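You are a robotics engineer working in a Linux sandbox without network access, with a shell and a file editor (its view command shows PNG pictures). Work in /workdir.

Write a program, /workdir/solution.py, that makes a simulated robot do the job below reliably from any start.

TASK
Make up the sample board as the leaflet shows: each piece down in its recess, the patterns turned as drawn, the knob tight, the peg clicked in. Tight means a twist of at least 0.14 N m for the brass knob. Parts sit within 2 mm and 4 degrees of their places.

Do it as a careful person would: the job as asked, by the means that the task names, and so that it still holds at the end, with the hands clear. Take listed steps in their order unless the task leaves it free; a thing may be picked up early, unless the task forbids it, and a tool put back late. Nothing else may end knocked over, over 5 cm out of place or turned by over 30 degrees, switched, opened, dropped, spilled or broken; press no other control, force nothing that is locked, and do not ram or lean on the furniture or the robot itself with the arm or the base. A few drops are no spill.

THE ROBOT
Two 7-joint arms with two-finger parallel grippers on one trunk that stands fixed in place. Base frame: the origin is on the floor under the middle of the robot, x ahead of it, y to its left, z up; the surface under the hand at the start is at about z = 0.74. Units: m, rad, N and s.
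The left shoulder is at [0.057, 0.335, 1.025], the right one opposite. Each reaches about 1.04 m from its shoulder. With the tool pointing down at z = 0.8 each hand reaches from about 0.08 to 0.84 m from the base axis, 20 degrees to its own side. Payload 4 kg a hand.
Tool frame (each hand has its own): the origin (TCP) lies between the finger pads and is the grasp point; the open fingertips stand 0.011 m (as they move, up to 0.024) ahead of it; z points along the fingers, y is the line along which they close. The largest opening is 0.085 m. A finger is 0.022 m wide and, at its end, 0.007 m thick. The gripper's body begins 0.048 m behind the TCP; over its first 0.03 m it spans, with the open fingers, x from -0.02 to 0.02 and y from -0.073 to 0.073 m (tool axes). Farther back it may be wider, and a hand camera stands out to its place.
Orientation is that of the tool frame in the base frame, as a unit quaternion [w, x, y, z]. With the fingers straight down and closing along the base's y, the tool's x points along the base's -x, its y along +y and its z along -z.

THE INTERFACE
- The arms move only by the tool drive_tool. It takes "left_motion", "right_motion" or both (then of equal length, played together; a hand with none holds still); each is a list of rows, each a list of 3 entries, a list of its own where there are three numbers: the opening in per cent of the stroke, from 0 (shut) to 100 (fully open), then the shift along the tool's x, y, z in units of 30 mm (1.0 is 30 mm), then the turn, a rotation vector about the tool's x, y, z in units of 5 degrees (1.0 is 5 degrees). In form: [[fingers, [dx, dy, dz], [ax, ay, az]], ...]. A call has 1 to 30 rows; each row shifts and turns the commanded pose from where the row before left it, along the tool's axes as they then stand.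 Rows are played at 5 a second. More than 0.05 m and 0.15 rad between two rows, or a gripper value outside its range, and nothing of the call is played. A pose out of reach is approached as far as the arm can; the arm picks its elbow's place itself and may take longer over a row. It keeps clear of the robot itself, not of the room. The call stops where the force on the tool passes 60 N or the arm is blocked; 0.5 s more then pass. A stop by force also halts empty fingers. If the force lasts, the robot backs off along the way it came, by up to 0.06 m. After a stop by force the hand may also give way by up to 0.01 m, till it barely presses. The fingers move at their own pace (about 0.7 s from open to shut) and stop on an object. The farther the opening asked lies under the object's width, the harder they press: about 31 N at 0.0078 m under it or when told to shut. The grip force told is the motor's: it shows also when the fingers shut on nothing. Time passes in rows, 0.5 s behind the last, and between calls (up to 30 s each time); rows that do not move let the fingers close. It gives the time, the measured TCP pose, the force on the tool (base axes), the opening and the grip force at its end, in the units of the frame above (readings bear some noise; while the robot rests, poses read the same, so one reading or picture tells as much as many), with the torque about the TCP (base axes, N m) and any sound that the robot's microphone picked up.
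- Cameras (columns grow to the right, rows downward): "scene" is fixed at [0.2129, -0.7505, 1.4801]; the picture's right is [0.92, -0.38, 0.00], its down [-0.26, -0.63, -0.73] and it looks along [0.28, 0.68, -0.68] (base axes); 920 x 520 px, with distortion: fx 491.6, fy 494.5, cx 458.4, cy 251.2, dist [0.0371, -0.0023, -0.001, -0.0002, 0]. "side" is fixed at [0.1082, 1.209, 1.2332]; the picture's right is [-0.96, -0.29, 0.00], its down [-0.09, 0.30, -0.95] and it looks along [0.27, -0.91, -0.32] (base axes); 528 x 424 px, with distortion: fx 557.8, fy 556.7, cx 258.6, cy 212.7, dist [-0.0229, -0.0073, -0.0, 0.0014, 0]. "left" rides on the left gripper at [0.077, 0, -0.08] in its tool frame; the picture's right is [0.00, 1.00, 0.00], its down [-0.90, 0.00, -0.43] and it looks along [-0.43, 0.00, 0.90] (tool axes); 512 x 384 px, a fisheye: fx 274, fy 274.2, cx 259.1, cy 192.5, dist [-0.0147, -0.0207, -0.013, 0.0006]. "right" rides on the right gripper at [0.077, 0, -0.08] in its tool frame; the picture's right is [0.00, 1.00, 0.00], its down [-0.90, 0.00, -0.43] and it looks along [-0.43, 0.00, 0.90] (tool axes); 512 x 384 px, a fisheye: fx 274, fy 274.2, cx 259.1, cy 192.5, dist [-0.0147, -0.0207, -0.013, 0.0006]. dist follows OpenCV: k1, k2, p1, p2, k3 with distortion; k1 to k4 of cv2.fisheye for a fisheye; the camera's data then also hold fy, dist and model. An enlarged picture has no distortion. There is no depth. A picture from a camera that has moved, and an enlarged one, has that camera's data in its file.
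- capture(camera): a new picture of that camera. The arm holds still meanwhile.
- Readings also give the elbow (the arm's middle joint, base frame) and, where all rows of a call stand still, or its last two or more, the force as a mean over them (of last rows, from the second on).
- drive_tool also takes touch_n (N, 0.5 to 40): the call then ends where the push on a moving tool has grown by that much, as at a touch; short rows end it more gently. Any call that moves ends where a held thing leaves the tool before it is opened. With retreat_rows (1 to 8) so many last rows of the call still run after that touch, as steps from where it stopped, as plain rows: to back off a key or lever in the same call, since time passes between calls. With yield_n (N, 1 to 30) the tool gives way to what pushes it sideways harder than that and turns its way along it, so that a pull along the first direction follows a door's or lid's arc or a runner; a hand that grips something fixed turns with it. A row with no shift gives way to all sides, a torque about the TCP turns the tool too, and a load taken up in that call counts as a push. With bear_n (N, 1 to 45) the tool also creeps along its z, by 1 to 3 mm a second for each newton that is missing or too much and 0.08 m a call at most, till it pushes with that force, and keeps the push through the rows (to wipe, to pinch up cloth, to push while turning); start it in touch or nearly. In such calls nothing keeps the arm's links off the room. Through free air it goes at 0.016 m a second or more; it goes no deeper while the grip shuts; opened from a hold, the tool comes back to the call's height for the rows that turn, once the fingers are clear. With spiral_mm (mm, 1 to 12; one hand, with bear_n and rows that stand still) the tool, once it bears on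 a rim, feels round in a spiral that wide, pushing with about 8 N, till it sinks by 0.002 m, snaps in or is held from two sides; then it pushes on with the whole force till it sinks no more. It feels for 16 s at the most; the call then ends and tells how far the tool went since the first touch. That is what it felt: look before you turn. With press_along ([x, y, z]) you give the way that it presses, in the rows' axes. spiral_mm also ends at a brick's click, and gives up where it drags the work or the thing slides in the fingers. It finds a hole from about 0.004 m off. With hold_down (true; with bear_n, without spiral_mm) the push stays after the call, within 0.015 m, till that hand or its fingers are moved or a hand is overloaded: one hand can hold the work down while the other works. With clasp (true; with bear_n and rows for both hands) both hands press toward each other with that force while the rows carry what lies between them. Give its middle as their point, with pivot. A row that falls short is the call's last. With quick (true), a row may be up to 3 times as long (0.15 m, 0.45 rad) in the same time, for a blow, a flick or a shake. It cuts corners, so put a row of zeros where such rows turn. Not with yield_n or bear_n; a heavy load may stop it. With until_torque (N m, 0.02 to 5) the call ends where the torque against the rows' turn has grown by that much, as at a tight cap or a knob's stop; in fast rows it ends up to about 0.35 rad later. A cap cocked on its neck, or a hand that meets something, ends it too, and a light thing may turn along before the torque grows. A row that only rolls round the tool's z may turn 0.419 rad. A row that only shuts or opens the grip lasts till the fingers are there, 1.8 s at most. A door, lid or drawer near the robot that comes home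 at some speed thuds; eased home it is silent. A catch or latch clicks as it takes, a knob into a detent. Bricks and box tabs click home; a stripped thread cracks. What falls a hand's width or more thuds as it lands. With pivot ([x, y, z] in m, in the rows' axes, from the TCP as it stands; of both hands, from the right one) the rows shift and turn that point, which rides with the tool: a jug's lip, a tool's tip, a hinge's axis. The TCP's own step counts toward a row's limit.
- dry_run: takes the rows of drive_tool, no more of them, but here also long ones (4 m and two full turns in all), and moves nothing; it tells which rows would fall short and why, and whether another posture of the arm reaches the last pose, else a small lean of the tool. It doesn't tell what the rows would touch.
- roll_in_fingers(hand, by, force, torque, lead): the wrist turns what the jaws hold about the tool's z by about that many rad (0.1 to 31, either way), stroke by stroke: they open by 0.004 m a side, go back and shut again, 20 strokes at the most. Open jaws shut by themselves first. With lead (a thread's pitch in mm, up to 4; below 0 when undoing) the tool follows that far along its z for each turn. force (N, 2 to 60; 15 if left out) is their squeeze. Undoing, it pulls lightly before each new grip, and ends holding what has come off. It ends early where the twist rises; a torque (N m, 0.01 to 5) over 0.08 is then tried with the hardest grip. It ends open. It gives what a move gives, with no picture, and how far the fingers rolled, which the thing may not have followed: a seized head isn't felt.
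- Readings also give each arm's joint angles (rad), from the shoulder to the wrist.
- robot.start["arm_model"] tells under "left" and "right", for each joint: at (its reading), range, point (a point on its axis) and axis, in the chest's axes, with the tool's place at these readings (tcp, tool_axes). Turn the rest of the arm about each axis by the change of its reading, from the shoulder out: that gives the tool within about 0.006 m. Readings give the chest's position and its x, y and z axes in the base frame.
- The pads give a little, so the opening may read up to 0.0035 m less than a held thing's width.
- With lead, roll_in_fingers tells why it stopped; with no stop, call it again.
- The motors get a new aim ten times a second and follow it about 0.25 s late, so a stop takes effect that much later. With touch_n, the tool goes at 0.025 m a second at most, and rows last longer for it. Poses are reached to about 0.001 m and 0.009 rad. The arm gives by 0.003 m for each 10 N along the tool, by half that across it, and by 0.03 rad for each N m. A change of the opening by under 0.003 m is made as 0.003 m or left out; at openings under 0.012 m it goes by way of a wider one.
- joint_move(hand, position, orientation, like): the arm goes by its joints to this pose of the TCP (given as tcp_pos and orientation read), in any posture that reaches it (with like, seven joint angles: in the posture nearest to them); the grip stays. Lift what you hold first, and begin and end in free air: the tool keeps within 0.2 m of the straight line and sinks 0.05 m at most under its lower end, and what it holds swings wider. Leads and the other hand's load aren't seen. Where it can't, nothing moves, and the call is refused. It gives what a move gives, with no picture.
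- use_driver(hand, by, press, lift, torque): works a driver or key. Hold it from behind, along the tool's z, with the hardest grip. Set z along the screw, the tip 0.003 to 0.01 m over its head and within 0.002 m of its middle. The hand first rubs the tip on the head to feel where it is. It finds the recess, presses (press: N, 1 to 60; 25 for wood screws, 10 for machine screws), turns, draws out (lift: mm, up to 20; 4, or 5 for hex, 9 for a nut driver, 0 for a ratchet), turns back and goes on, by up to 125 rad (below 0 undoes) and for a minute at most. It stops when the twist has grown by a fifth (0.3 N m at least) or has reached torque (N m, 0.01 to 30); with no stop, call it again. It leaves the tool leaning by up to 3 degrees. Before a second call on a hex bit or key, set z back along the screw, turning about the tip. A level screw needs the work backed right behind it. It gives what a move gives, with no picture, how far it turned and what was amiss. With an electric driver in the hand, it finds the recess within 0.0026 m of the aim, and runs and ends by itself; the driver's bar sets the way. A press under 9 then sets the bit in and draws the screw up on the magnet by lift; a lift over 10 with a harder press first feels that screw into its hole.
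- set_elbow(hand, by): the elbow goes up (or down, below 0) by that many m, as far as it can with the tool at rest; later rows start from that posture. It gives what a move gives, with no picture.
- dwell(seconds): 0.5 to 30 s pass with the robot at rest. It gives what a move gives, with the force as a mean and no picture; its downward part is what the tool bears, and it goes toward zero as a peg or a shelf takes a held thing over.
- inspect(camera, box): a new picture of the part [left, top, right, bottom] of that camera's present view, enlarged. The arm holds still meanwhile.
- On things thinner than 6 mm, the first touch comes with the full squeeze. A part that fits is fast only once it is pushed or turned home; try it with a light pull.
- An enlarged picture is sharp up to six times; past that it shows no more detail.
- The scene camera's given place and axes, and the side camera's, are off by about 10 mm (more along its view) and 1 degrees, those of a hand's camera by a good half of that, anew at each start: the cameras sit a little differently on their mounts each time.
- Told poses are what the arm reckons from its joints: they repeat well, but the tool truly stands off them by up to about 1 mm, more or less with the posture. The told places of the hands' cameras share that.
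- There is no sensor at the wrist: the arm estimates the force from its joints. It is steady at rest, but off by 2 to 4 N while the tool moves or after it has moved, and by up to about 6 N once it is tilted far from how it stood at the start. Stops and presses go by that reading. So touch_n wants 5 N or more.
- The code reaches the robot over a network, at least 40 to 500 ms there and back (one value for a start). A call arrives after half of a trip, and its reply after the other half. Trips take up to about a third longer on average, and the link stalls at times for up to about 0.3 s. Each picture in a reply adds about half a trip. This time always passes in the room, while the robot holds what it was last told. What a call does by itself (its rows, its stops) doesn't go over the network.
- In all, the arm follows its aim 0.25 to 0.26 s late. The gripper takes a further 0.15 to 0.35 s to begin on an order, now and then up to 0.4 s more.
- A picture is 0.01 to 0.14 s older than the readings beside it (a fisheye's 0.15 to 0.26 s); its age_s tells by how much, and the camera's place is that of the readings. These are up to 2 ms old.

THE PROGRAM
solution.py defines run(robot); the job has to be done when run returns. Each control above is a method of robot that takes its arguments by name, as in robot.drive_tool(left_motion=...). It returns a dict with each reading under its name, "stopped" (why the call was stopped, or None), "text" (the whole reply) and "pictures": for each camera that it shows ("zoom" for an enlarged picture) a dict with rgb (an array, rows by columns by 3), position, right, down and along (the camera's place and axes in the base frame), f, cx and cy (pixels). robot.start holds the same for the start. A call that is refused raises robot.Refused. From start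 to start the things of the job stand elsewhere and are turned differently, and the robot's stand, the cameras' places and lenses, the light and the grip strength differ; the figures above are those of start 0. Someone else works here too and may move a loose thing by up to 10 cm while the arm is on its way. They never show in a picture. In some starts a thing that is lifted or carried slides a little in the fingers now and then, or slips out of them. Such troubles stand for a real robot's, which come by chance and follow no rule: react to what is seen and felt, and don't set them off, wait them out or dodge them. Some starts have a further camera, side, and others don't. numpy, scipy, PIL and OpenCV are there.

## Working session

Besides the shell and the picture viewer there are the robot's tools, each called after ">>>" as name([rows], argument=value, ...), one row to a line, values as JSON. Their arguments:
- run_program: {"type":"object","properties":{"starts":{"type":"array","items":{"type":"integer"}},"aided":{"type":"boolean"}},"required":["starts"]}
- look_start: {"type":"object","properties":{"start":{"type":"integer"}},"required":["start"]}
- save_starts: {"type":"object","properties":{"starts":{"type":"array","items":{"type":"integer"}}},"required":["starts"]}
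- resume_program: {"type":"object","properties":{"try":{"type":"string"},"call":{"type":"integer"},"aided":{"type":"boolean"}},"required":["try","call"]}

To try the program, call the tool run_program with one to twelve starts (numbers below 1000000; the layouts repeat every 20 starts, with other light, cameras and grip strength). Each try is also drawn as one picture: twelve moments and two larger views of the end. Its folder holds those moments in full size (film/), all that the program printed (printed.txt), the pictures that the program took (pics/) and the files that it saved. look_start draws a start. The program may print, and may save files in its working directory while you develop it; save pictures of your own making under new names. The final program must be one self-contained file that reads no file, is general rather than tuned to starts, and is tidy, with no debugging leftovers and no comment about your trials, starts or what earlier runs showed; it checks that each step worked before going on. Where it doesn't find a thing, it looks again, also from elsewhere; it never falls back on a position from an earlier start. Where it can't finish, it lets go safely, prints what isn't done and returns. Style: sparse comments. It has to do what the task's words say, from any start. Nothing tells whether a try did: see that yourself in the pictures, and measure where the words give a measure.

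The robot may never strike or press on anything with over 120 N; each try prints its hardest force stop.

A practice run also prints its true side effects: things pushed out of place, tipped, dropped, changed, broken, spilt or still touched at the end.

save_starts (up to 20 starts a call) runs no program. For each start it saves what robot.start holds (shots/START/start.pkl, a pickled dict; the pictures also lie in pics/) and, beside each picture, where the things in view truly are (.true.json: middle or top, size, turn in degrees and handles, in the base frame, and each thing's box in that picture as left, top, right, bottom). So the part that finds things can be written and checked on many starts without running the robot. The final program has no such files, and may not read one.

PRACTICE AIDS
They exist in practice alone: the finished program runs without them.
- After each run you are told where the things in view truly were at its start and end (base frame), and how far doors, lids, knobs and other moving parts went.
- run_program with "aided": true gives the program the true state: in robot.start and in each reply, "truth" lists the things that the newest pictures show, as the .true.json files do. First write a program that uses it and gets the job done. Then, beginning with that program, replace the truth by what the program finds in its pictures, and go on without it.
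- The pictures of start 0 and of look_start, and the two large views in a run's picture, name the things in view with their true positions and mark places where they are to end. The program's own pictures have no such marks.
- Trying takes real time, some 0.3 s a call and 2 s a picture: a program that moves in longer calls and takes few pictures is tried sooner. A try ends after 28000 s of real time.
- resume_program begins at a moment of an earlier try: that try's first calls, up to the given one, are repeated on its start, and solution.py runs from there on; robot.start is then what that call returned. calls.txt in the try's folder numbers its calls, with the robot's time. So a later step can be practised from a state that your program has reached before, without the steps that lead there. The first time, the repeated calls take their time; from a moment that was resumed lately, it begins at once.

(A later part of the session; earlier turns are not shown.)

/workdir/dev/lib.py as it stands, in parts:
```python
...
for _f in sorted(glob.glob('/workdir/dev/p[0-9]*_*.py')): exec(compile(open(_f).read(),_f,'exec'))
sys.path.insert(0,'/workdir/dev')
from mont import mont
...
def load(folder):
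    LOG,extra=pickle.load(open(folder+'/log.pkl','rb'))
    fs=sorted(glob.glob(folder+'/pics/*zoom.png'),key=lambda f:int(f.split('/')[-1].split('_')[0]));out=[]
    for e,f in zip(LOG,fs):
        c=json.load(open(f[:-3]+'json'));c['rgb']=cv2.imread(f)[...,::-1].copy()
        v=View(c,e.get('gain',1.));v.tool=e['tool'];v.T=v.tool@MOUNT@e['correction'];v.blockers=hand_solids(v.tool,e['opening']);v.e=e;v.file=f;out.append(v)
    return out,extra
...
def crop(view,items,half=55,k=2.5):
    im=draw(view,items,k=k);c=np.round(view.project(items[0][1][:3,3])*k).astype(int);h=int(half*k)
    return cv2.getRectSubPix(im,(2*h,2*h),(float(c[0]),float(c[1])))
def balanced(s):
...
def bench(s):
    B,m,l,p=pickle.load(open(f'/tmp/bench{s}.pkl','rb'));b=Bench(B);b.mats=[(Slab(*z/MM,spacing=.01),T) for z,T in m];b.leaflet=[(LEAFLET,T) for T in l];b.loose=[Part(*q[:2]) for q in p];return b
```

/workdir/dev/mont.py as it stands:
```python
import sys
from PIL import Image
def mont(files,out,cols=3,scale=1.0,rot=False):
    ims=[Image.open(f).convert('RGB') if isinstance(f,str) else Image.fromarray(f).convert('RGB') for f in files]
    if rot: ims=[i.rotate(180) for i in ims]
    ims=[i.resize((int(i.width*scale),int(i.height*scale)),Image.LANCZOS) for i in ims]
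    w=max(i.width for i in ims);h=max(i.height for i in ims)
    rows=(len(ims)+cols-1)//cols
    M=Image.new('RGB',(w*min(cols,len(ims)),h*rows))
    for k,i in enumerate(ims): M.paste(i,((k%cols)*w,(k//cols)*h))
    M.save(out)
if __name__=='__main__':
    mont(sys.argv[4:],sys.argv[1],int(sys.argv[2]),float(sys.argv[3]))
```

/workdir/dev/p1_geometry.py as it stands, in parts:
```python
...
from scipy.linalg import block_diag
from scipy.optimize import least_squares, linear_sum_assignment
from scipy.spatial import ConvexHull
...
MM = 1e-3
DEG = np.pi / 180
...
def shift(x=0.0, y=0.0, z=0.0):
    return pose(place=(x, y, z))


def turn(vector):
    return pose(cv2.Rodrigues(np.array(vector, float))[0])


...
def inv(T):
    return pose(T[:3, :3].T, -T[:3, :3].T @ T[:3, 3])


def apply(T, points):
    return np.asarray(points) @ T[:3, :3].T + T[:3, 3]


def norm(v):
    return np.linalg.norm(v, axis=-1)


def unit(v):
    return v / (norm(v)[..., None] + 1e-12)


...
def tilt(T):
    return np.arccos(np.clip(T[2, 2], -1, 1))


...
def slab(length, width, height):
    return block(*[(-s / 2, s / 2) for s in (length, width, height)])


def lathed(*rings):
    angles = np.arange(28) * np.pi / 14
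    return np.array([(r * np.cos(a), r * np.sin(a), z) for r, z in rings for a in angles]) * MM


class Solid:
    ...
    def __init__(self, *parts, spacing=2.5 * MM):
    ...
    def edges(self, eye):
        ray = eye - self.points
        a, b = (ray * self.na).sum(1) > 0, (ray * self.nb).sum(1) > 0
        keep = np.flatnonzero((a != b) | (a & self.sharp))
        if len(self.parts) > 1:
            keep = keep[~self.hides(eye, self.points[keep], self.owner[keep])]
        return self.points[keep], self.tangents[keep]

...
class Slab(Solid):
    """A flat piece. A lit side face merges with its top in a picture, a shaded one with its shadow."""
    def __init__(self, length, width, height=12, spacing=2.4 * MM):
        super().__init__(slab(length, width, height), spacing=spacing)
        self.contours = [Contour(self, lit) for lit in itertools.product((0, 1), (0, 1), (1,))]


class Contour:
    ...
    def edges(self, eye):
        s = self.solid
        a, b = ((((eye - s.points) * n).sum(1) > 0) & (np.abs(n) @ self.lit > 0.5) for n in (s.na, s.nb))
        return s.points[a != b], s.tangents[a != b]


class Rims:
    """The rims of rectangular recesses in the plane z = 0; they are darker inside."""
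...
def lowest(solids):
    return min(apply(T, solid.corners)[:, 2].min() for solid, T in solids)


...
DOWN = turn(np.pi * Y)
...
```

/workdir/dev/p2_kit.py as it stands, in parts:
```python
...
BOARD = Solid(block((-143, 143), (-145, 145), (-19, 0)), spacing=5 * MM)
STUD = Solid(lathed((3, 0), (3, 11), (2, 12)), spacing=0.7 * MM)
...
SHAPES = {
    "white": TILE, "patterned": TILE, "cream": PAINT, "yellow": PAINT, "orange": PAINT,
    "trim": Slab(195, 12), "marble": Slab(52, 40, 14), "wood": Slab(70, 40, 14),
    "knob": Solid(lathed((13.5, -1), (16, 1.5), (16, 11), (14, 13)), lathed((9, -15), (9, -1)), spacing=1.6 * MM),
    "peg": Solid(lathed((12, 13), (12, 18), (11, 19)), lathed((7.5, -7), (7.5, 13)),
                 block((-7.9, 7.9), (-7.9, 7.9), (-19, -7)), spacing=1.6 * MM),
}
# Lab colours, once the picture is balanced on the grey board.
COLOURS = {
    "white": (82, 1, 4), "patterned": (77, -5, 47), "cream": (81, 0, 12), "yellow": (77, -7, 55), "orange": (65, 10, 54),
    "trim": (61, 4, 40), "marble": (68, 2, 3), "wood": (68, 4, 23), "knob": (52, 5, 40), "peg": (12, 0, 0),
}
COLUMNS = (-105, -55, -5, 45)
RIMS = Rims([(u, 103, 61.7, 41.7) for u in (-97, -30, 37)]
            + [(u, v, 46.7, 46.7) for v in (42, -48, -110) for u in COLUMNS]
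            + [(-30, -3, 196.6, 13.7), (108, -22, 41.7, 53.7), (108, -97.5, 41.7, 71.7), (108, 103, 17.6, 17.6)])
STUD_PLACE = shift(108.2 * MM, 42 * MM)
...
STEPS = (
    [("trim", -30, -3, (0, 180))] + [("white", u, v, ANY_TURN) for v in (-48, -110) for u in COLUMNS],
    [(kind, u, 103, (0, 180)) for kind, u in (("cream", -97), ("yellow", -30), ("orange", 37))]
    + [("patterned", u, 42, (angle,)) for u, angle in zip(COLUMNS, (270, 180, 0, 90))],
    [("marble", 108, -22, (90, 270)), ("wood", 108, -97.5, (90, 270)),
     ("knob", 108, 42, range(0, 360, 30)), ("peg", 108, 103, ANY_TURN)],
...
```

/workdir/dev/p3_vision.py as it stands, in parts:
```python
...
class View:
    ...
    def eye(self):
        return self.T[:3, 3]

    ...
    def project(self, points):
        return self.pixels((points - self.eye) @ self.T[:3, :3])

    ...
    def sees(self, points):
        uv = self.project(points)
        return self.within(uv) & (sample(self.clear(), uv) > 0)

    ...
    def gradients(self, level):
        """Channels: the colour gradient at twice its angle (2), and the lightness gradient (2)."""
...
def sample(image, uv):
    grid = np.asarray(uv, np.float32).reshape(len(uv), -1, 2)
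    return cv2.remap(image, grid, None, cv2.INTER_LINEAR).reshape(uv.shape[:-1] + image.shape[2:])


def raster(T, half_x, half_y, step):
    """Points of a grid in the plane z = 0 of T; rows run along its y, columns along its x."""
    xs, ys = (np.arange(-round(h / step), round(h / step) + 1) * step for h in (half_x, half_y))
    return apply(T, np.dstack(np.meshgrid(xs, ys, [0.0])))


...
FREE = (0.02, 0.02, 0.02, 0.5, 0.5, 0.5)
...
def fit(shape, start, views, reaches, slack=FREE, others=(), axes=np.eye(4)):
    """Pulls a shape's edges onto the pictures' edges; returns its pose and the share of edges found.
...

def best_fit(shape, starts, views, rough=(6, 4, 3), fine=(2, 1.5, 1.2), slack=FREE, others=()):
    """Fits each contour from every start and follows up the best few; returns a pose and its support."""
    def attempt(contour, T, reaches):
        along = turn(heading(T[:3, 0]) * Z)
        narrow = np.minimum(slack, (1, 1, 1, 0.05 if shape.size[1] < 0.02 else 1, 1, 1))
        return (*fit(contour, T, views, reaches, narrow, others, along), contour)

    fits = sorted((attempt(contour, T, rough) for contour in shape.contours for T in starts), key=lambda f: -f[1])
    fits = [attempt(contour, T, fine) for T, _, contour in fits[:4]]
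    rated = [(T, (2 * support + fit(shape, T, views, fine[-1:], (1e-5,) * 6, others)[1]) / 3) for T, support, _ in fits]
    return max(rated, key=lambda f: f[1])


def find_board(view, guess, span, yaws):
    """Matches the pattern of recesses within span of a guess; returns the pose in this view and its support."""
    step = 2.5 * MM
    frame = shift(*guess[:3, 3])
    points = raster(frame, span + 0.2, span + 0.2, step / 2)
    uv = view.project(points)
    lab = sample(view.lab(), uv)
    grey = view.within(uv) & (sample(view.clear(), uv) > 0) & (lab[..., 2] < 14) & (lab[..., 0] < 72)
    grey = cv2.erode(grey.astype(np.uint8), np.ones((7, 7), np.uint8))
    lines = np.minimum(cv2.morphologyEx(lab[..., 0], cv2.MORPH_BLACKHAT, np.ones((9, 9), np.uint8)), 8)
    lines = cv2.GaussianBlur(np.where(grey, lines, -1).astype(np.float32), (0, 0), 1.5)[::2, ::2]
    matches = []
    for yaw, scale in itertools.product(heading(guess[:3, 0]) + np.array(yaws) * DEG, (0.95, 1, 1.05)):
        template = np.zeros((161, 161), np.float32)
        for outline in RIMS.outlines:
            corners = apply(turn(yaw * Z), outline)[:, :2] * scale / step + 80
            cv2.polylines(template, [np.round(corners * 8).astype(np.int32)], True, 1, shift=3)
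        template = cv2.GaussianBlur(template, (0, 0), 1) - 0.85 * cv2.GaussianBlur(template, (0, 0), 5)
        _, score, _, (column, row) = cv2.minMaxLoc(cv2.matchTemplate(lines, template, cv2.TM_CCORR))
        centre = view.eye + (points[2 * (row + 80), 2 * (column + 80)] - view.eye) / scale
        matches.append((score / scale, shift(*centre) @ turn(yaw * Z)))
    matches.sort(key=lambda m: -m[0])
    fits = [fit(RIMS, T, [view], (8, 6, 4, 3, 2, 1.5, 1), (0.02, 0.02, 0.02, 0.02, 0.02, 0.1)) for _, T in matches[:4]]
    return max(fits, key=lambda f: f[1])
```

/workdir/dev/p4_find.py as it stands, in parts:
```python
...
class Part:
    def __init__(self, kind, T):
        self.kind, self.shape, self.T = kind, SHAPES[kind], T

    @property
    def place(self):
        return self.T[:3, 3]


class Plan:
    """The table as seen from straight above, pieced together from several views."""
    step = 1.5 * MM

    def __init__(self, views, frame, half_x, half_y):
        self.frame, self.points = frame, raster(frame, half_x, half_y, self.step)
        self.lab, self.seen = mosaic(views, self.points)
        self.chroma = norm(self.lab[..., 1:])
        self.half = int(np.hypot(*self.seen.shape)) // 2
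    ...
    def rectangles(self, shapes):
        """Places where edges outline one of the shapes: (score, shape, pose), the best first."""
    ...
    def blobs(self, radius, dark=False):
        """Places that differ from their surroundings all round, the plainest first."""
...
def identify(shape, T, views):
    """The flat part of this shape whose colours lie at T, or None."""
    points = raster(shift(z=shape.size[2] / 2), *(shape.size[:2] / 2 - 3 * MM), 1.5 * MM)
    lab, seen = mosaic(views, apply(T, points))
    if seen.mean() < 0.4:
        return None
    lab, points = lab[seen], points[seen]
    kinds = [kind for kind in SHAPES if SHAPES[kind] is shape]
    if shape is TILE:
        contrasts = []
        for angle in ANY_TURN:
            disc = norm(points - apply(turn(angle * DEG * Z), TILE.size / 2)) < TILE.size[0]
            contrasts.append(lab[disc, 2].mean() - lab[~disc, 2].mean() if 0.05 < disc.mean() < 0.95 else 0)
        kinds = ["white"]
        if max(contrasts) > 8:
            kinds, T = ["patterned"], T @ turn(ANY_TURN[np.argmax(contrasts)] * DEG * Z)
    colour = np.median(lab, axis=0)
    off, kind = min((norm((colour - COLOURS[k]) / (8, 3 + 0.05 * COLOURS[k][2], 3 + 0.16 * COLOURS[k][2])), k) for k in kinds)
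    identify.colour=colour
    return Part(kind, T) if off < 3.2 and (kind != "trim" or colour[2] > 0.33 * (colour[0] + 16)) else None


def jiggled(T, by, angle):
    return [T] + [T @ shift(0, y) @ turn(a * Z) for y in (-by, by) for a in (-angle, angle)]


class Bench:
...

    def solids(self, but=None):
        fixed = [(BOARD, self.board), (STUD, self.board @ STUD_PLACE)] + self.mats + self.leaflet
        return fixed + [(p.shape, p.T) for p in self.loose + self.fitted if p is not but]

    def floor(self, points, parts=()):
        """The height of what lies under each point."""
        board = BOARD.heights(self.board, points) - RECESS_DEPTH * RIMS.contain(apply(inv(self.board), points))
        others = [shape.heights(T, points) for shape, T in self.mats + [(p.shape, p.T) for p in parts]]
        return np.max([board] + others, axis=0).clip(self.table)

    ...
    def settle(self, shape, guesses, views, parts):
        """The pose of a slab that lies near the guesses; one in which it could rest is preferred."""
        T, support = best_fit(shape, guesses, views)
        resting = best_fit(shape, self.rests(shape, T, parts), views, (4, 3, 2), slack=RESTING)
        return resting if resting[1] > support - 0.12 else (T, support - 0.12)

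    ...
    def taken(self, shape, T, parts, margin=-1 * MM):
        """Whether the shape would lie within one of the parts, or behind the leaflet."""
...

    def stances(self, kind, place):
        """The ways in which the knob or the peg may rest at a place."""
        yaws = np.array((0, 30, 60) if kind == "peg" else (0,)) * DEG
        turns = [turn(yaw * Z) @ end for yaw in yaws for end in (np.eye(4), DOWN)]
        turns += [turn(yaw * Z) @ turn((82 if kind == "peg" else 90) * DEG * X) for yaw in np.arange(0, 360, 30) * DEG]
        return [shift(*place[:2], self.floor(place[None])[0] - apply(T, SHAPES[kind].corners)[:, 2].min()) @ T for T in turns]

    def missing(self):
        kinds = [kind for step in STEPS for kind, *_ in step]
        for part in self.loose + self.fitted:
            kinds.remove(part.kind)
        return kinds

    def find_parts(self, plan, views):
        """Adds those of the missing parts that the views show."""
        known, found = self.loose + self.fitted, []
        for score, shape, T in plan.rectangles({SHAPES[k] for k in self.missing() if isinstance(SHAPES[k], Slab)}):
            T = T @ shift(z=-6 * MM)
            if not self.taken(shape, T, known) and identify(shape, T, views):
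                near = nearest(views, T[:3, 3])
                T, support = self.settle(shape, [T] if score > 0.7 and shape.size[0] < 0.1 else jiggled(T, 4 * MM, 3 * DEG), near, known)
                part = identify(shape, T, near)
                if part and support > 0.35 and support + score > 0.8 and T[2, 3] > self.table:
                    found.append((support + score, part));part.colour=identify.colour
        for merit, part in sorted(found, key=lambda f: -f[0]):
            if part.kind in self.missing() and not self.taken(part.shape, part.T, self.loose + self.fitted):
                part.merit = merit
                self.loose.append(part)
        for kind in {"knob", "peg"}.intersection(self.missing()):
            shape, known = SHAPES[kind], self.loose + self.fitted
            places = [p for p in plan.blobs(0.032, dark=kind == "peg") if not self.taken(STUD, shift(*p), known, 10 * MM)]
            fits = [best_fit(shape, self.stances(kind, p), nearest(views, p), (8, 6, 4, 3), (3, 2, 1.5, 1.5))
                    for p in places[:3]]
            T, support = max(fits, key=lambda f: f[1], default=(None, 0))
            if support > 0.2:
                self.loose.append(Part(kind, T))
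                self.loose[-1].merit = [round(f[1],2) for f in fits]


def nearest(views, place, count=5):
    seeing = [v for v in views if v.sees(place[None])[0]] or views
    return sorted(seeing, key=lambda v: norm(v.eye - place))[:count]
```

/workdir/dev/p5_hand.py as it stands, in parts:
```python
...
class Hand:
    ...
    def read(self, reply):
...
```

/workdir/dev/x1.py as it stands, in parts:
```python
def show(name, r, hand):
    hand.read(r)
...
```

View /tmp/a.png

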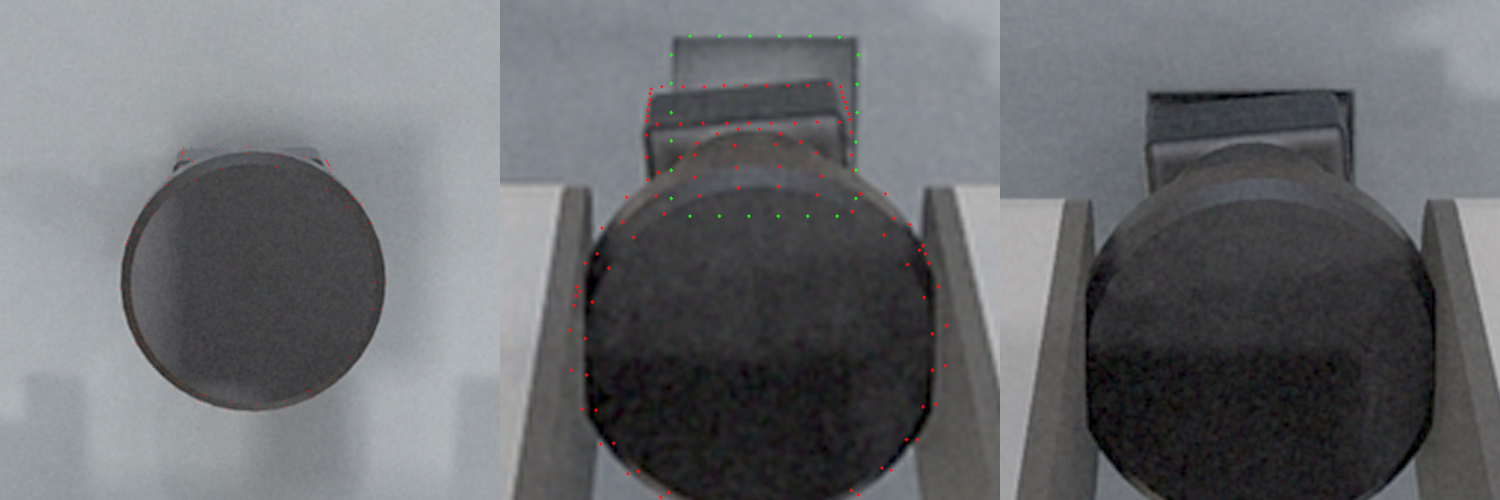

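```bash
cd /workdir/dev && export OMP_NUM_THREADS=1 OPENBLAS_NUM_THREADS=1 && cat > t26.py <<'E'
exec(open('lib.py').read())
V,_=load(f'/workdir/runs/008_start5')
for sh in (0,.3,.5):
  print(sh)
  for v in V:
    if v.e['tag']=='check':
        k=v.e['kind'];z=SHAPES[k].size/MM
        S=Slab(z[0]-sh,z[1]-sh,z[2])
        seat=v.e['board']@v.e['seat']@shift(z=(z[2]-12)/2*MM)
        T,s=best_fit(S,[seat],[v],(3,2,1.5),(1.2,1,1),slack=(.003,.003,.003,.2,.2,.2))
        h=[w for w in V if w.e['tag']=='hover' and w.e['time']<v.e['time']][-1]
        H,s2=best_fit(S,[h.e['T']],[h],(4,3,2,1.5),(1.2,1,1))
        print('  ',k,round(s,2),(T-seat)[:3,3]@v.tool[:3,:3]/MM,round(s2,2),(H-h.e['T'])[:3,3]@h.tool[:3,:3]/MM)
E
python3 t26.py
```

```text
0
   trim 0.8 [-0.76  0.04  2.62] 0.83 [-0.05 -0.01 -0.17]
   white 0.92 [-0.17 -0.08  0.94] 0.92 [-0.77 -0.2   0.41]
   white 0.92 [ 0.19 -0.17  0.97] 0.75 [-0.64  0.49  0.35]
   white 0.91 [ 0.25 -0.53  0.68] 0.9 [-0.88  0.31  0.6 ]
   white 0.93 [-0.51 -0.44  0.84] 0.85 [0.33 0.03 3.79]
   white 0.96 [ 0.37 -0.56  0.67] 0.74 [-1.2  -0.07  0.6 ]
   white 0.91 [0.19 0.26 0.78] 0.91 [-0.26 -0.15  0.19]
   white 0.91 [ 0.34 -0.61  0.7 ] 0.69 [-0.8  -0.69  0.68]
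   white 0.91 [ 0.15 -0.39  0.98] 0.77 [-0.5  -1.63  0.17]
   cream 0.88 [-0.11 -0.52  0.48] 0.92 [-0.55 -0.09 -0.26]
   yellow 0.93 [ 0.41 -0.12  0.2 ] 0.94 [-0.01 -0.04 -0.02]
   orange 0.93 [ 0.32 -0.43  0.75] 0.93 [-0.68 -0.79 -0.11]
   patterned 0.91 [0.14 0.05 0.85] 0.93 [-0.46 -0.08 -0.23]
   patterned 0.96 [ 0.25 -0.1   0.88] 0.93 [-0.47 -0.29 -0.46]
   patterned 0.9 [-0.01 -0.18  1.11] 0.81 [-0.93 -0.24 -0.03]
   patterned 0.9 [ 0.27 -0.26  0.84] 0.8 [-0.78 -0.16  0.57]
   marble 0.86 [-0.21  0.49  1.03] 0.87 [-0.47 -0.56  3.23]
   wood 0.93 [-0.29  0.12  1.12] 0.79 [ 0.09 -1.56  0.19]
0.3
   trim 0.9 [-2.26  0.32  1.27] 0.84 [-0.71  0.44 -1.42]
   white 0.92 [ 0.28 -0.1   0.04] 0.92 [-0.34 -0.22 -0.16]
   white 0.92 [ 0.63 -0.19  0.08] 0.75 [-0.2   0.47 -0.27]
   white 0.91 [ 0.69 -0.54 -0.23] 0.91 [-0.43  0.28 -0.02]
   white 0.93 [-0.01 -0.42 -0.1 ] 0.84 [0.82 0.05 3.15]
   white 0.96 [ 0.85 -0.55 -0.25] 0.74 [-0.71 -0.05 -0.03]
   white 0.91 [ 0.68  0.27 -0.14] 0.91 [ 0.23 -0.13 -0.4 ]
   white 0.92 [ 0.83 -0.59 -0.22] 0.69 [-0.32 -0.67  0.06]
   white 0.91 [ 0.71 -0.37  0.04] 0.77 [ 0.01 -1.61 -0.47]
   cream 0.88 [ 0.24 -0.5  -0.21] 0.92 [-0.14 -0.08 -0.75]
   yellow 0.93 [ 0.91 -0.14 -0.81] 0.94 [ 0.38 -0.06 -0.58]
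   orange 0.93 [ 0.84 -0.45 -0.27] 0.93 [-0.25 -0.82 -0.74]
   patterned 0.91 [ 0.59  0.03 -0.05] 0.93 [-0.02 -0.1  -0.8 ]
   patterned 0.96 [ 0.69 -0.13 -0.02] 0.92 [-0.03 -0.31 -1.05]
   patterned 0.9 [ 0.48 -0.17  0.19] 0.81 [-0.44 -0.22 -0.66]
   patterned 0.9 [ 0.75 -0.24 -0.08] 0.8 [-0.29 -0.14 -0.07]
   marble 0.86 [0.31 0.5  0.05] 0.87 [ 0.1  -0.54  2.53]
   wood 0.92 [0.23 0.14 0.12] 0.78 [ 0.56 -1.57 -0.42]
0.5
   trim 0.94 [-3.12  0.23  0.26] 0.87 [-1.19  0.35 -2.32]
   white 0.92 [ 0.59 -0.11 -0.56] 0.92 [-0.05 -0.23 -0.55]
   white 0.92 [ 0.92 -0.21 -0.53] 0.75 [ 0.09  0.46 -0.67]
   white 0.91 [ 0.99 -0.55 -0.83] 0.91 [-0.17  0.29 -0.35]
   white 0.93 [ 0.32 -0.41 -0.73] 0.84 [1.15 0.03 2.74]
   white 0.96 [ 1.17 -0.54 -0.85] 0.74 [-0.38 -0.04 -0.46]
   white 0.91 [ 1.    0.28 -0.74] 0.91 [ 0.56 -0.12 -0.8 ]
   white 0.92 [ 1.14 -0.58 -0.83] 0.69 [ 0.01 -0.66 -0.36]
   white 0.91 [ 1.09 -0.35 -0.61] 0.77 [ 0.35 -1.6  -0.88]
   cream 0.88 [ 0.48 -0.49 -0.67] 0.92 [ 0.15 -0.09 -1.1 ]
   yellow 0.93 [ 1.22 -0.15 -1.46] 0.93 [ 0.64 -0.06 -0.96]
   orange 0.93 [ 1.17 -0.46 -0.92] 0.93 [ 0.03 -0.83 -1.15]
   patterned 0.91 [ 0.89  0.02 -0.64] 0.93 [ 0.28 -0.11 -1.2 ]
   patterned 0.96 [ 0.98 -0.14 -0.62] 0.92 [ 0.27 -0.31 -1.44]
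   patterned 0.9 [ 0.8  -0.15 -0.41] 0.81 [-0.11 -0.21 -1.08]
   patterned 0.9 [ 1.07 -0.23 -0.7 ] 0.81 [ 0.03 -0.13 -0.47]
   marble 0.86 [ 0.65  0.51 -0.59] 0.87 [ 0.48 -0.52  2.06]
   wood 0.92 [ 0.56  0.15 -0.51] 0.78 [ 0.87 -1.59 -0.81]
```

```bash
cd /workdir/dev && mkdir -p old && cp p*.py old/ && python3 - <<'E'
import re
def sub(f,a,b):
    s=open(f).read(); assert a in s,(f,a); open(f,'w').write(s.replace(a,b))
sub('p1_geometry.py','super().__init__(slab(length, width, height), spacing=spacing)','bevel = 0.25\n        super().__init__(slab(length - bevel, width - bevel, height), spacing=spacing)')
sub('p1_geometry.py',', linear_sum_assignment','')
sub('p2_kit.py','lathed((9, -15), (9, -1))','lathed((9, -15.7), (9, -1))')
sub('p2_kit.py','''    "white": (82, 1, 4), "patterned": (77, -5, 47), "cream": (81, 0, 12), "yellow": (77, -7, 55), "orange": (65, 10, 54),
    "trim": (61, 4, 40), "marble": (68, 2, 3), "wood": (68, 4, 23), "knob": (52, 5, 40), "peg": (12, 0, 0),''',
'''    "white": (82, 2, 4), "patterned": (78, -3, 48), "cream": (81, 1, 12), "yellow": (77, -5, 56), "orange": (66, 12, 55),
    "trim": (63, 5, 41), "marble": (68, 3, 3), "wood": (68, 5, 23),''')
sub('p2_kit.py','COLUMNS = (-105, -55, -5, 45)\n','COLUMNS = (-105, -55, -5, 45)\nSOCKET = Rims([(108, 103, 17.6, 17.6)])\n')
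sub('p3_vision.py','''def find_board(''','''def scan(shape, T, views, span):
    """Slides a shape level about T to where the pictures' edges follow it best; returns that pose and a score."""
    moves = raster(np.eye(4), span, span, 2 * MM).reshape(-1, 3)
    score = np.zeros(len(moves))
    for view in views:
        points, tangents = shape.edges(apply(inv(T), view.eye))
        uv, ahead = (view.project(apply(T, (points + step * tangents)[::3])) for step in (0, 1e-4))
        ax, ay = unit(ahead - uv).T
        level = int(np.clip(np.log2(2 * MM * view.f / norm(T[:3, 3] - view.eye)), 0, 3))
        g = sample(view.gradients(level), uv + (view.project(T[:3, 3] + moves) - view.project(T[:3, 3]))[:, None])
        response = np.sqrt(np.maximum(g[..., 0] * (ay * ay - ax * ax) - g[..., 1] * 2 * ax * ay, 0))
        score += (response / (response + 2.5)).mean(1) / len(views)
    return shift(*moves[score.argmax()]) @ T, score.max()


def find_board(''')
sub('p3_vision.py','''def best_fit(shape, starts, views, rough=(6, 4, 3), fine=(2, 1.5, 1.2), slack=FREE, others=()):''','''def best_fit(shape, starts, views, rough=(6, 4, 3), fine=(2, 1.5, 1.2), slack=FREE, others=()):''')
s=open('p4_find.py').read()
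s=s.replace("    identify.colour=colour\n","")
a=s.index('    def stances(self'); b=s.index('def nearest(')
s=s[:a]+'''    def missing(self):
        kinds = [kind for step in STEPS for kind, *_ in step]
        for part in self.parts():
            kinds.remove(part.kind)
        return kinds

    def find_slabs(self, plans, views):
        """Forgets the flat parts that are gone and adds those of the missing ones that the views show."""
        for part in self.loose[:]:
            seeing = [v for v in views if v.sees(apply(part.T, part.shape.corners)).all()]
            if part.flat and seeing and not part.shows_in(seeing):
                self.loose.remove(part)
        known, found = self.parts(), []
        shapes = {SHAPES[kind] for kind in self.missing() if kind in COLOURS}
        for score, shape, T in itertools.chain(*(plan.rectangles(shapes) for plan in plans if shapes)):
            T = T @ shift(z=-6 * MM)
            if not self.taken(shape, T, known) and identify(shape, T, views):
                near = nearest(views, T[:3, 3])
                guesses = [T] if score > 0.7 and shape.size[0] < 0.1 else jiggled(T, 4 * MM, 3 * DEG)
                T, support = self.settle(shape, guesses, near, known)
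                part = identify(shape, T, near)
                if part and support > 0.35 and support + score > 0.8 and T[2, 3] > self.table:
                    found.append((support + score, part))
        for merit, part in sorted(found, key=lambda f: -f[0]):
            if part.kind in self.missing() and not self.taken(part.shape, part.T, self.parts()):
                note('  found', part.kind, merit, part.place / MM, tilt(part.T) / DEG)  #D
                self.loose.append(part)

    def find_round(self, kind, place, views, span=0.02):
        """The best pose of the knob or the peg near a place, in any stance, and its support."""
        shape = SHAPES[kind]
        turns = [turn(yaw * DEG * Z) @ end for yaw in (range(0, 90, 18) if kind == "peg" else (0,)) for end in (np.eye(4), DOWN)]
        turns += [turn(yaw * DEG * Z) @ turn(-lean * DEG * Y)
                  for lean, step in ((25, 45), (55, 24), (LYING[kind], 15), (120, 24), (150, 45)) for yaw in range(0, 360, step)]
        under = self.floor(raster(shift(*place), span, span, 5 * MM).reshape(-1, 3), self.parts())
        scans = [scan(shape, shift(*place[:2], floor - lowest([(shape, T)])) @ T, views, span)
                 for floor in np.unique(np.percentile(under, (5, 50, 95), method="nearest").round(3)) for T in turns]
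        scans.sort(key=lambda s: -s[1])
        return best_fit(shape, [T for T, _ in scans[:10]], views, (5, 4, 3, 2.5), (2, 1.5, 1.5, 1.2))

    def leads(self, kind, plan, views):
        """Where the knob or the peg may be, the likeliest place first."""
        places = [p for p in plan.blobs(0.032, dark=kind == "peg") if not self.taken(STUD, shift(*p), self.loose, 10 * MM)]
        places.sort(key=lambda p: self.taken(STUD, shift(*p), self.fitted, 3 * MM))
        fits = sorted((self.find_round(kind, p, nearest(views, p, 3)) for p in places[:5]), key=lambda f: -f[1])
        note('  leads', kind, [(T[:3, 3] / MM, round(tilt(T) / DEG), round(float(s), 2)) for T, s in fits])  #D
        return [T[:3, 3] for T, _ in fits[:3]]


'''+s[b:]
s=s.replace('''        self.kind, self.shape, self.T = kind, SHAPES[kind], T

    @property
    def place(self):
        return self.T[:3, 3]
''','''        self.kind, self.shape, self.T = kind, SHAPES[kind], T
        self.flat = isinstance(self.shape, Slab)

    @property
    def place(self):
        return self.T[:3, 3]

    def shows_in(self, views):
        """Whether the part's colours, and its pattern's turn, are seen where it is thought to be."""
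        seen = identify(self.shape, self.T, views) if self.flat else self
        return seen is not None and seen.kind == self.kind and np.allclose(seen.T, self.T)
''')
s=s.replace('''    def solids(self, but=None):
        fixed = [(BOARD, self.board), (STUD, self.board @ STUD_PLACE)] + self.mats + self.leaflet
        return fixed + [(p.shape, p.T) for p in self.loose + self.fitted if p is not but]
''','''    def parts(self, but=None):
        return [part for part in self.loose + self.fitted if part is not but]

    def solids(self, but=None):
        fixed = [(BOARD, self.board), (STUD, self.board @ STUD_PLACE)] + self.mats + self.leaflet
        return fixed + placed(self.parts(but))
''')
s=s.replace("self.mats + [(p.shape, p.T) for p in parts]]","self.mats + placed(parts)]")
s=s.replace('''class Plan:''','''def placed(parts):
    return [(part.shape, part.T) for part in parts]


class Plan:''')
open('p4_find.py','w').write(s)
sub('p2_kit.py','# Lab colours','LYING = {"knob": 90, "peg": 82}\n# Lab colours')
sub('lib.py','sys.path.insert','note=lambda *a:None\nsys.path.insert')
E
cat > t27.py <<'E'
exec(open('lib.py').read())
note=print
for s in map(int,sys.argv[1:]):
    V,B=balanced(s); b=bench(s)
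    old={p.kind:p for p in b.loose if not p.flat}
    b.loose=[p for p in b.loose if p.flat]
    views=[v for v in V if v.e['tag']=='survey']
    plan=Plan(views,b.board,.62,.32)
    for kind in('knob','peg'):
        t=time.time()
        note=lambda *a:print(s,kind,' | '.join('%d %d %d t%d %.2f'%(*p,t,q) for p,t,q in a[2][:3]),end=' ')
        b.leads(kind,plan,views)
        print('%.1fs'%(time.time()-t))
E
cat t17.py | head -12; export OMP_NUM_THREADS=1 OPENBLAS_NUM_THREADS=1; (python3 t27.py 0 1 2 3 4 5 6 7 8 9 > /tmp/o1 2>&1 &  python3 t27.py 10 11 12 13 14 15 16 17 18 19 > /tmp/o2 2>&1; wait); cat /tmp/o1 /tmp/o2
```

```text
from lib import *
for s in map(int,sys.argv[1:]):
    V,B=balanced(s);vs=[v for v in V if v.e['tag']=='survey'];t0=time.time()
    b=Bench(B['left']);plan=Plan(vs,b.board,.6,.32);b.find_leaflet(plan,vs);b.find_mats(plan);t1=time.time();b.find_parts(plan,vs)
    E=[]
    for t in truth(s):
        c=[p for p in b.loose if p.kind in t['name']]
        if c: p=min(c,key=lambda p:norm(p.place-t['centre']));E.append([*(p.place-t['centre'])*1000,tilt(p.T)/DEG-t.get('tilt',0)])
    print(s,'%.0f %.0f'%(t1-t0,time.time()-t1),b.missing(),np.abs(E).max(0).round(1),[(p.kind,round(tilt(p.T)/DEG),np.round(p.merit,2).tolist()) for p in b.loose if p.kind in('knob','peg') or p.merit<1.25],flush=True)
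    cv2.imwrite(f'/tmp/plan{s}.png',planpic(plan,b)[...,::-1])
    pickle.dump((b.board,[(m.size,T) for m,T in b.mats],[T for _,T in b.leaflet],[(p.kind,p.T,getattr(p,'colour',0)) for p in b.loose]),open(f'/tmp/bench{s}.pkl','wb'))
0 knob 675 -338 753 t179 0.45 | 164 468 765 t112 0.34 | 182 -436 753 t54 0.22 1.8s
0 peg 589 413 767 t1 0.45 | 154 -448 749 t81 0.31 | 173 443 753 t52 0.28 1.7s
1 knob 531 -322 762 t1 0.65 | 192 -233 762 t78 0.29 | 604 468 751 t120 0.25 2.2s
1 peg 506 315 768 t0 0.54 | 227 -111 767 t175 0.39 | 180 435 766 t122 0.38 1.6s
2 knob 603 -291 764 t1 0.42 | 207 -212 757 t89 0.23 | 178 -440 758 t80 0.22 1.7s
2 peg 550 348 770 t0 0.49 | 172 -39 751 t81 0.37 | 239 -188 764 t162 0.33 1.8s
3 knob 778 -261 754 t179 0.59 | 414 -721 760 t60 0.28 | 740 140 759 t23 0.28 2.2s
3 peg 742 137 756 t1 0.46 | 353 -139 762 t2 0.30 | 410 -708 764 t28 0.29 1.7s
4 knob 594 -209 760 t1 0.52 | 312 -164 772 t86 0.28 | 431 204 748 t87 0.27 2.7s
4 peg 425 202 757 t53 0.47 | 230 -182 761 t178 0.31 | 577 70 773 t49 0.27 2.8s
5 knob 618 -479 766 t1 0.52 | 277 -124 753 t95 0.30 | 176 439 761 t47 0.24 1.6s
5 peg 463 296 768 t0 0.59 | 273 170 762 t155 0.37 | 182 -445 758 t27 0.33 1.9s
6 knob 408 -360 762 t3 0.56 | 268 217 758 t95 0.41 | 278 -94 764 t85 0.30 1.3s
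6 peg 560 363 768 t0 0.57 | 266 -198 760 t160 0.35 | 180 443 756 t31 0.29 1.6s
7 knob 636 -224 752 t77 0.46 | 651 -224 765 t23 0.29 | 679 400 759 t28 0.26 2.4s
7 peg 680 399 757 t1 0.53 | 637 -220 749 t80 0.40 | 626 -56 782 t144 0.36 2.9s
8 knob 183 426 769 t75 0.37 | 585 -384 753 t36 0.31 | 226 191 761 t86 0.27 1.9s
8 peg 468 336 768 t0 0.54 | 173 427 755 t117 0.35 | 218 -224 760 t26 0.32 1.8s
9 knob 440 -395 759 t1 0.62 | 298 -230 754 t80 0.39 | 287 150 749 t97 0.34 1.7s
9 peg 570 278 770 t0 0.60 | 323 127 772 t150 0.42 | 314 -136 763 t3 0.32 1.4s
10 knob 576 -491 761 t2 0.49 | 576 -489 763 t4 0.43 | 573 345 762 t18 0.26 2.8s
10 peg 576 347 757 t3 0.46 | 191 98 748 t80 0.36 | 571 -489 770 t9 0.27 2.9s
11 knob 531 -396 762 t6 0.58 | 759 306 752 t52 0.25 | 759 306 752 t51 0.24 2.2s
11 peg 755 300 750 t79 0.44 | 322 -165 759 t115 0.33 | 679 -39 781 t149 0.27 2.0s
12 knob 198 168 743 t86 0.32 | 203 183 760 t87 0.29 | 404 399 760 t20 0.28 1.6s
12 peg 405 401 758 t0 0.57 | 366 -48 775 t121 0.37 | 494 -49 773 t121 0.28 2.6s
13 knob 609 -356 763 t2 0.42 | 649 243 759 t92 0.25 | 178 -448 752 t81 0.22 1.9s
13 peg 654 236 748 t79 0.51 | 271 223 764 t158 0.36 | 177 -438 759 t54 0.28 2.0s
14 knob 627 -285 764 t2 0.68 | 227 248 755 t100 0.27 | 400 330 752 t96 0.26 2.8s
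14 peg 597 357 769 t0 0.55 | 637 -71 768 t159 0.34 | 308 -179 756 t14 0.32 2.3s
15 knob 374 -317 761 t17 0.47 | 205 54 755 t46 0.30 | 586 342 770 t15 0.28 1.9s
15 peg 586 341 769 t0 0.58 | 388 -37 767 t120 0.42 | 158 -448 750 t85 0.33 2.5s
16 knob 639 -264 770 t5 0.46 | 309 233 760 t49 0.32 | 410 52 754 t85 0.26 1.7s
16 peg 729 260 766 t1 0.52 | 505 31 779 t27 0.31 | 740 131 780 t151 0.31 2.4s
17 knob 423 -566 755 t178 0.46 | 179 203 767 t77 0.40 | 228 -122 754 t93 0.30 1.2s
17 peg 479 270 771 t0 0.55 | 335 -41 770 t116 0.34 | 173 -393 751 t62 0.26 2.0s
18 knob 530 -517 740 t1 0.46 | 157 460 754 t72 0.28 | 605 420 773 t18 0.26 1.9s
18 peg 608 421 768 t0 0.54 | 431 24 780 t115 0.32 | 387 18 772 t28 0.31 2.2s
19 knob 528 -267 766 t1 0.75 | 401 308 760 t67 0.26 | 401 310 748 t88 0.24 2.7s
19 peg 394 315 747 t82 0.57 | 337 -139 758 t118 0.32 | 334 -133 759 t1 0.30 1.8s
```

```bash
cd /workdir/dev && export OMP_NUM_THREADS=1 OPENBLAS_NUM_THREADS=1 && cat > t28.py <<'E'
exec(open('lib.py').read())
rows=[]
for s in (8,12,18):
    V,B=balanced(s); b=bench(s)
    b.loose=[p for p in b.loose if p.flat]
    views=[v for v in V if v.e['tag']=='survey']
    plan=Plan(views,b.board,.62,.32)
    ps=[p for p in plan.blobs(0.032) if not b.taken(STUD, shift(*p), b.loose, 10 * MM)]
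    print(s,[(p*1000).round() for p in ps[:5]])
    p=[p for p in ps if p[1]<-.1][0]
    vs=nearest(views,p,5)
    for n in (3,5):
      for span in (.02,.03):
        T,q=b.find_round('knob',p,vs[:n],span);print(n,span,T[:3,3]/MM,tilt(T)/DEG,q)
    rows.append(np.hstack([crop(v,[(SHAPES['knob'],T)],40,3.5) for v in (vs*5)[:5]]))
cv2.imwrite('/tmp/a.png',np.vstack(rows)[...,::-1])
E
python3 t28.py
```

```text
8 [array([ 578., -374.,  759.]), array([ 525., -630.,  759.]), array([ 182., -452.,  759.]), array([179., 450., 759.]), array([228., 200., 759.])]
3 0.02 [ 585.65 -384.1   753.82] 36.01715181164006 0.30587744856801063
3 0.03 [ 585.65 -384.1   753.82] 36.01715181164006 0.30587744856801063
5 0.02 [ 585.31 -383.83  753.83] 62.224935014676284 0.43460090544835056
5 0.03 [ 585.31 -383.83  753.83] 62.224935014676284 0.43460090544835056
12 [array([397., 402., 759.]), array([197., 203., 759.]), array([177., 446., 759.]), array([198., 179., 759.]), array([209., 392., 759.])]
3 0.02 [ 624.79 -280.87  764.55] 1.3741488661275567 0.641242410302541
3 0.03 [ 624.79 -280.87  764.55] 1.3741488661275567 0.641242410302541
5 0.02 [ 624.79 -280.87  764.55] 1.3741488661275567 0.641242410302541
5 0.03 [ 624.79 -280.87  764.55] 1.3741488661275567 0.641242410302541
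18 [array([177., 454., 758.]), array([607., 431., 758.]), array([ 527., -510.,  759.]), array([634., 435., 758.]), array([ 190., -450.,  759.])]
3 0.02 [ 530.11 -517.93  740.49] 1.1242534947032012 0.46013038251934724
3 0.03 [ 530.11 -517.93  740.49] 1.1242534947032012 0.46013038251934724
5 0.02 [ 529.73 -518.26  752.83] 179.24421034449654 0.45438325433991694
5 0.03 [ 529.73 -518.26  752.83] 179.24421034449654 0.45438325433991694
```

View /tmp/a.png

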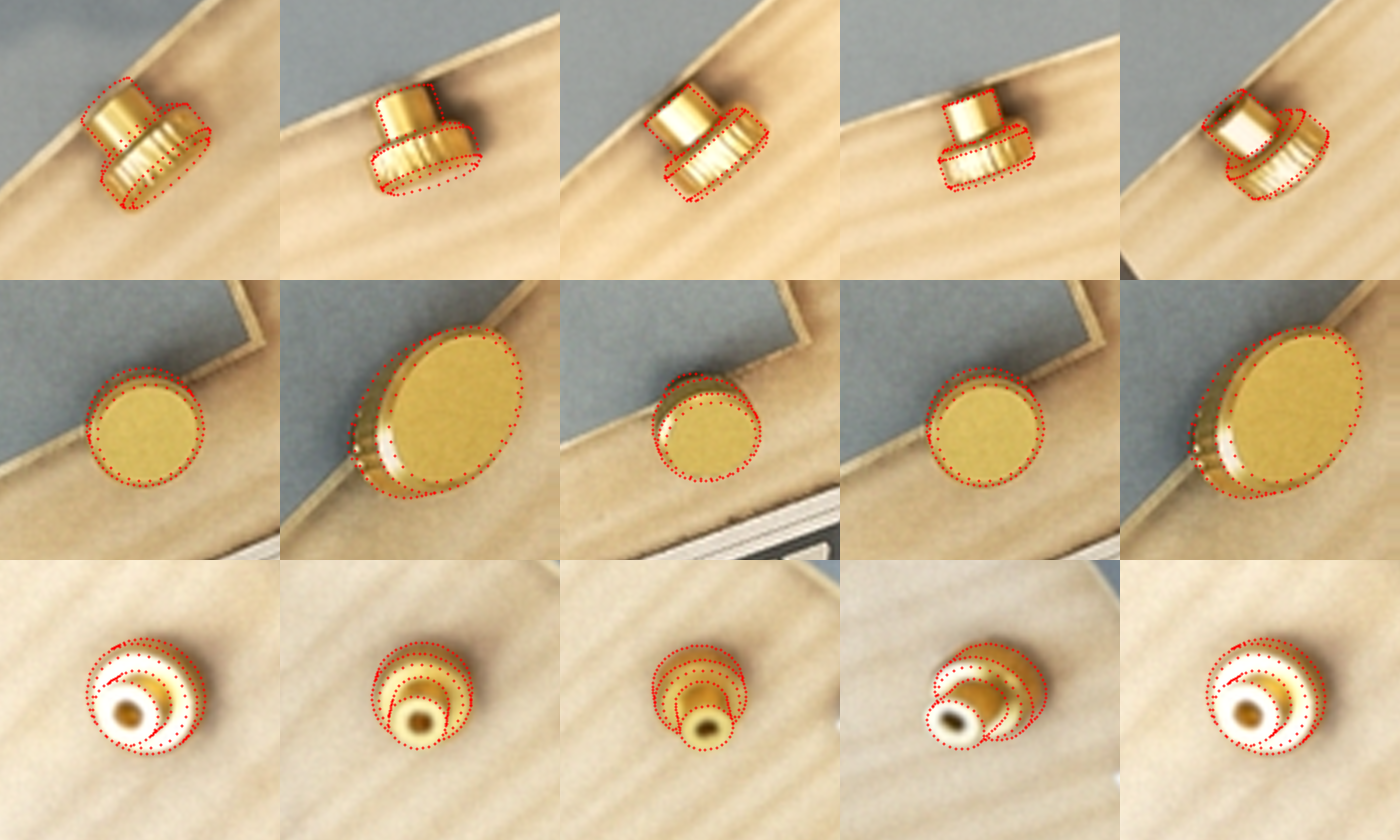

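```bash
cd /workdir/dev && export OMP_NUM_THREADS=1 OPENBLAS_NUM_THREADS=1 && python3 - <<'E'
def sub(f,a,b):
    s=open(f).read(); assert a in s,(f,a); open(f,'w').write(s.replace(a,b))
sub('p4_find.py','''        return best_fit(shape, [T for T, _ in scans[:10]], views, (5, 4, 3, 2.5), (2, 1.5, 1.5, 1.2))
''','''        fits = [fit(shape, T, views, (5, 4, 3, 2.5, 2, 1.5, 1.5, 1.2)) for T, _ in scans[:10]]
        return max(fits, key=lambda f: f[1] - (lowest([(shape, f[0])]) < self.table - 5 * MM))
''')
sub('p4_find.py','''        places = [p for p in plan.blobs(0.032, dark=kind == "peg") if not self.taken(STUD, shift(*p), self.loose, 10 * MM)]
        places.sort(key=lambda p: self.taken(STUD, shift(*p), self.fitted, 3 * MM))
        fits = sorted((self.find_round(kind, p, nearest(views, p, 3)) for p in places[:5]), key=lambda f: -f[1])
''','''        places = [p for p in plan.blobs(0.032, dark=kind == "peg") if not self.taken(STUD, shift(*p), self.loose, 10 * MM)]
        places.sort(key=lambda p: self.taken(STUD, shift(*p), self.fitted, 3 * MM) or p[0] < self.board[0, 3] - 0.2)
        fits = sorted((self.find_round(kind, p, nearest(views, p)) for p in places[:10]), key=lambda f: -f[1])
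''')
E
sed -i "s/^        b.leads(kind,plan,views)/        L=b.leads(kind,plan,views);ps=[p for p in plan.blobs(0.032, dark=kind=='peg') if not b.taken(STUD, shift(*p), b.loose, 10 * MM) and p[0]>b.board[0,3]-.2];print('rank',int(np.argmin([norm((p-L[0])[:2]) for p in ps])),len(ps),end=' ')/; s/a\[2\]\[:3\]/a[2][:2]/" t27.py
(python3 t27.py 0 1 2 3 4 5 6 7 8 9 > /tmp/o1 2>&1 &  python3 t27.py 10 11 12 13 14 15 16 17 18 19 > /tmp/o2 2>&1; wait); cat /tmp/o1 /tmp/o2 | grep knob;  cat /tmp/o1 /tmp/o2 | grep peg | awk '{print $1,$6,$7,$13,$15}' | tr '\n' ';'
```

```text
0 knob 674 -338 753 t178 0.49 | 353 137 767 t103 0.35 rank 0 42 6.6s
1 knob 531 -322 761 t0 0.66 | 703 -15 760 t102 0.34 rank 0 45 6.7s
2 knob 602 -291 763 t1 0.48 | 329 77 784 t97 0.46 rank 0 59 4.8s
3 knob 778 -261 754 t179 0.59 | 725 -186 750 t81 0.31 rank 1 64 4.4s
4 knob 594 -209 761 t1 0.54 | 413 -112 789 t79 0.37 rank 0 30 6.0s
5 knob 618 -480 765 t1 0.57 | 365 -209 787 t80 0.42 rank 0 37 5.9s
6 knob 408 -360 763 t1 0.58 | 355 169 770 t101 0.40 rank 0 35 6.0s
7 knob 636 -224 753 t77 0.46 | 415 -206 778 t100 0.43 rank 1 40 6.6s
8 knob 585 -383 753 t63 0.46 | 316 -169 784 t79 0.38 rank 0 35 7.6s
9 knob 440 -395 761 t1 0.66 | 655 84 762 t103 0.37 rank 0 36 6.2s
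10 knob 575 -490 761 t1 0.47 | 575 -490 762 t1 0.47 rank 1 52 7.1s
11 knob 530 -397 763 t2 0.70 | 806 -109 756 t60 0.39 rank 0 58 6.2s
12 knob 624 -280 764 t2 0.65 | 265 88 756 t93 0.32 rank 1 45 7.8s
13 knob 608 -356 763 t1 0.43 | 636 243 769 t90 0.25 rank 0 32 7.1s
14 knob 627 -285 764 t1 0.68 | 405 187 771 t101 0.38 rank 0 44 5.6s
15 knob 371 -316 762 t1 0.55 | 586 341 770 t17 0.26 rank 0 37 7.5s
16 knob 639 -264 764 t2 0.47 | 498 217 780 t85 0.29 rank 0 61 7.1s
17 knob 423 -566 755 t179 0.48 | 546 -209 779 t100 0.34 rank 0 37 6.9s
18 knob 529 -518 752 t179 0.47 | 361 -146 774 t100 0.32 rank 1 54 6.9s
19 knob 527 -267 765 t1 0.71 | 449 -54 781 t96 0.49 rank 0 29 5.3s
0 t1 0.46 0.40 0;1 t0 0.50 0.39 0;2 t1 0.48 0.34 0;3 t2 0.47 0.33 0;4 t53 0.49 0.35 0;5 t0 0.60 0.39 0;6 t1 0.54 0.36 0;7 t1 0.53 0.40 0;8 t0 0.52 0.37 0;9 t1 0.57 0.42 0;10 t3 0.46 0.38 0;11 t79 0.41 0.34 0;12 t0 0.56 0.38 0;13 t158 0.36 0.34 4;14 t0 0.52 0.38 0;15 t0 0.57 0.41 0;16 t1 0.52 0.31 0;17 t0 0.53 0.35 0;18 t0 0.53 0.35 0;19 t82 0.59 0.32 0;
```

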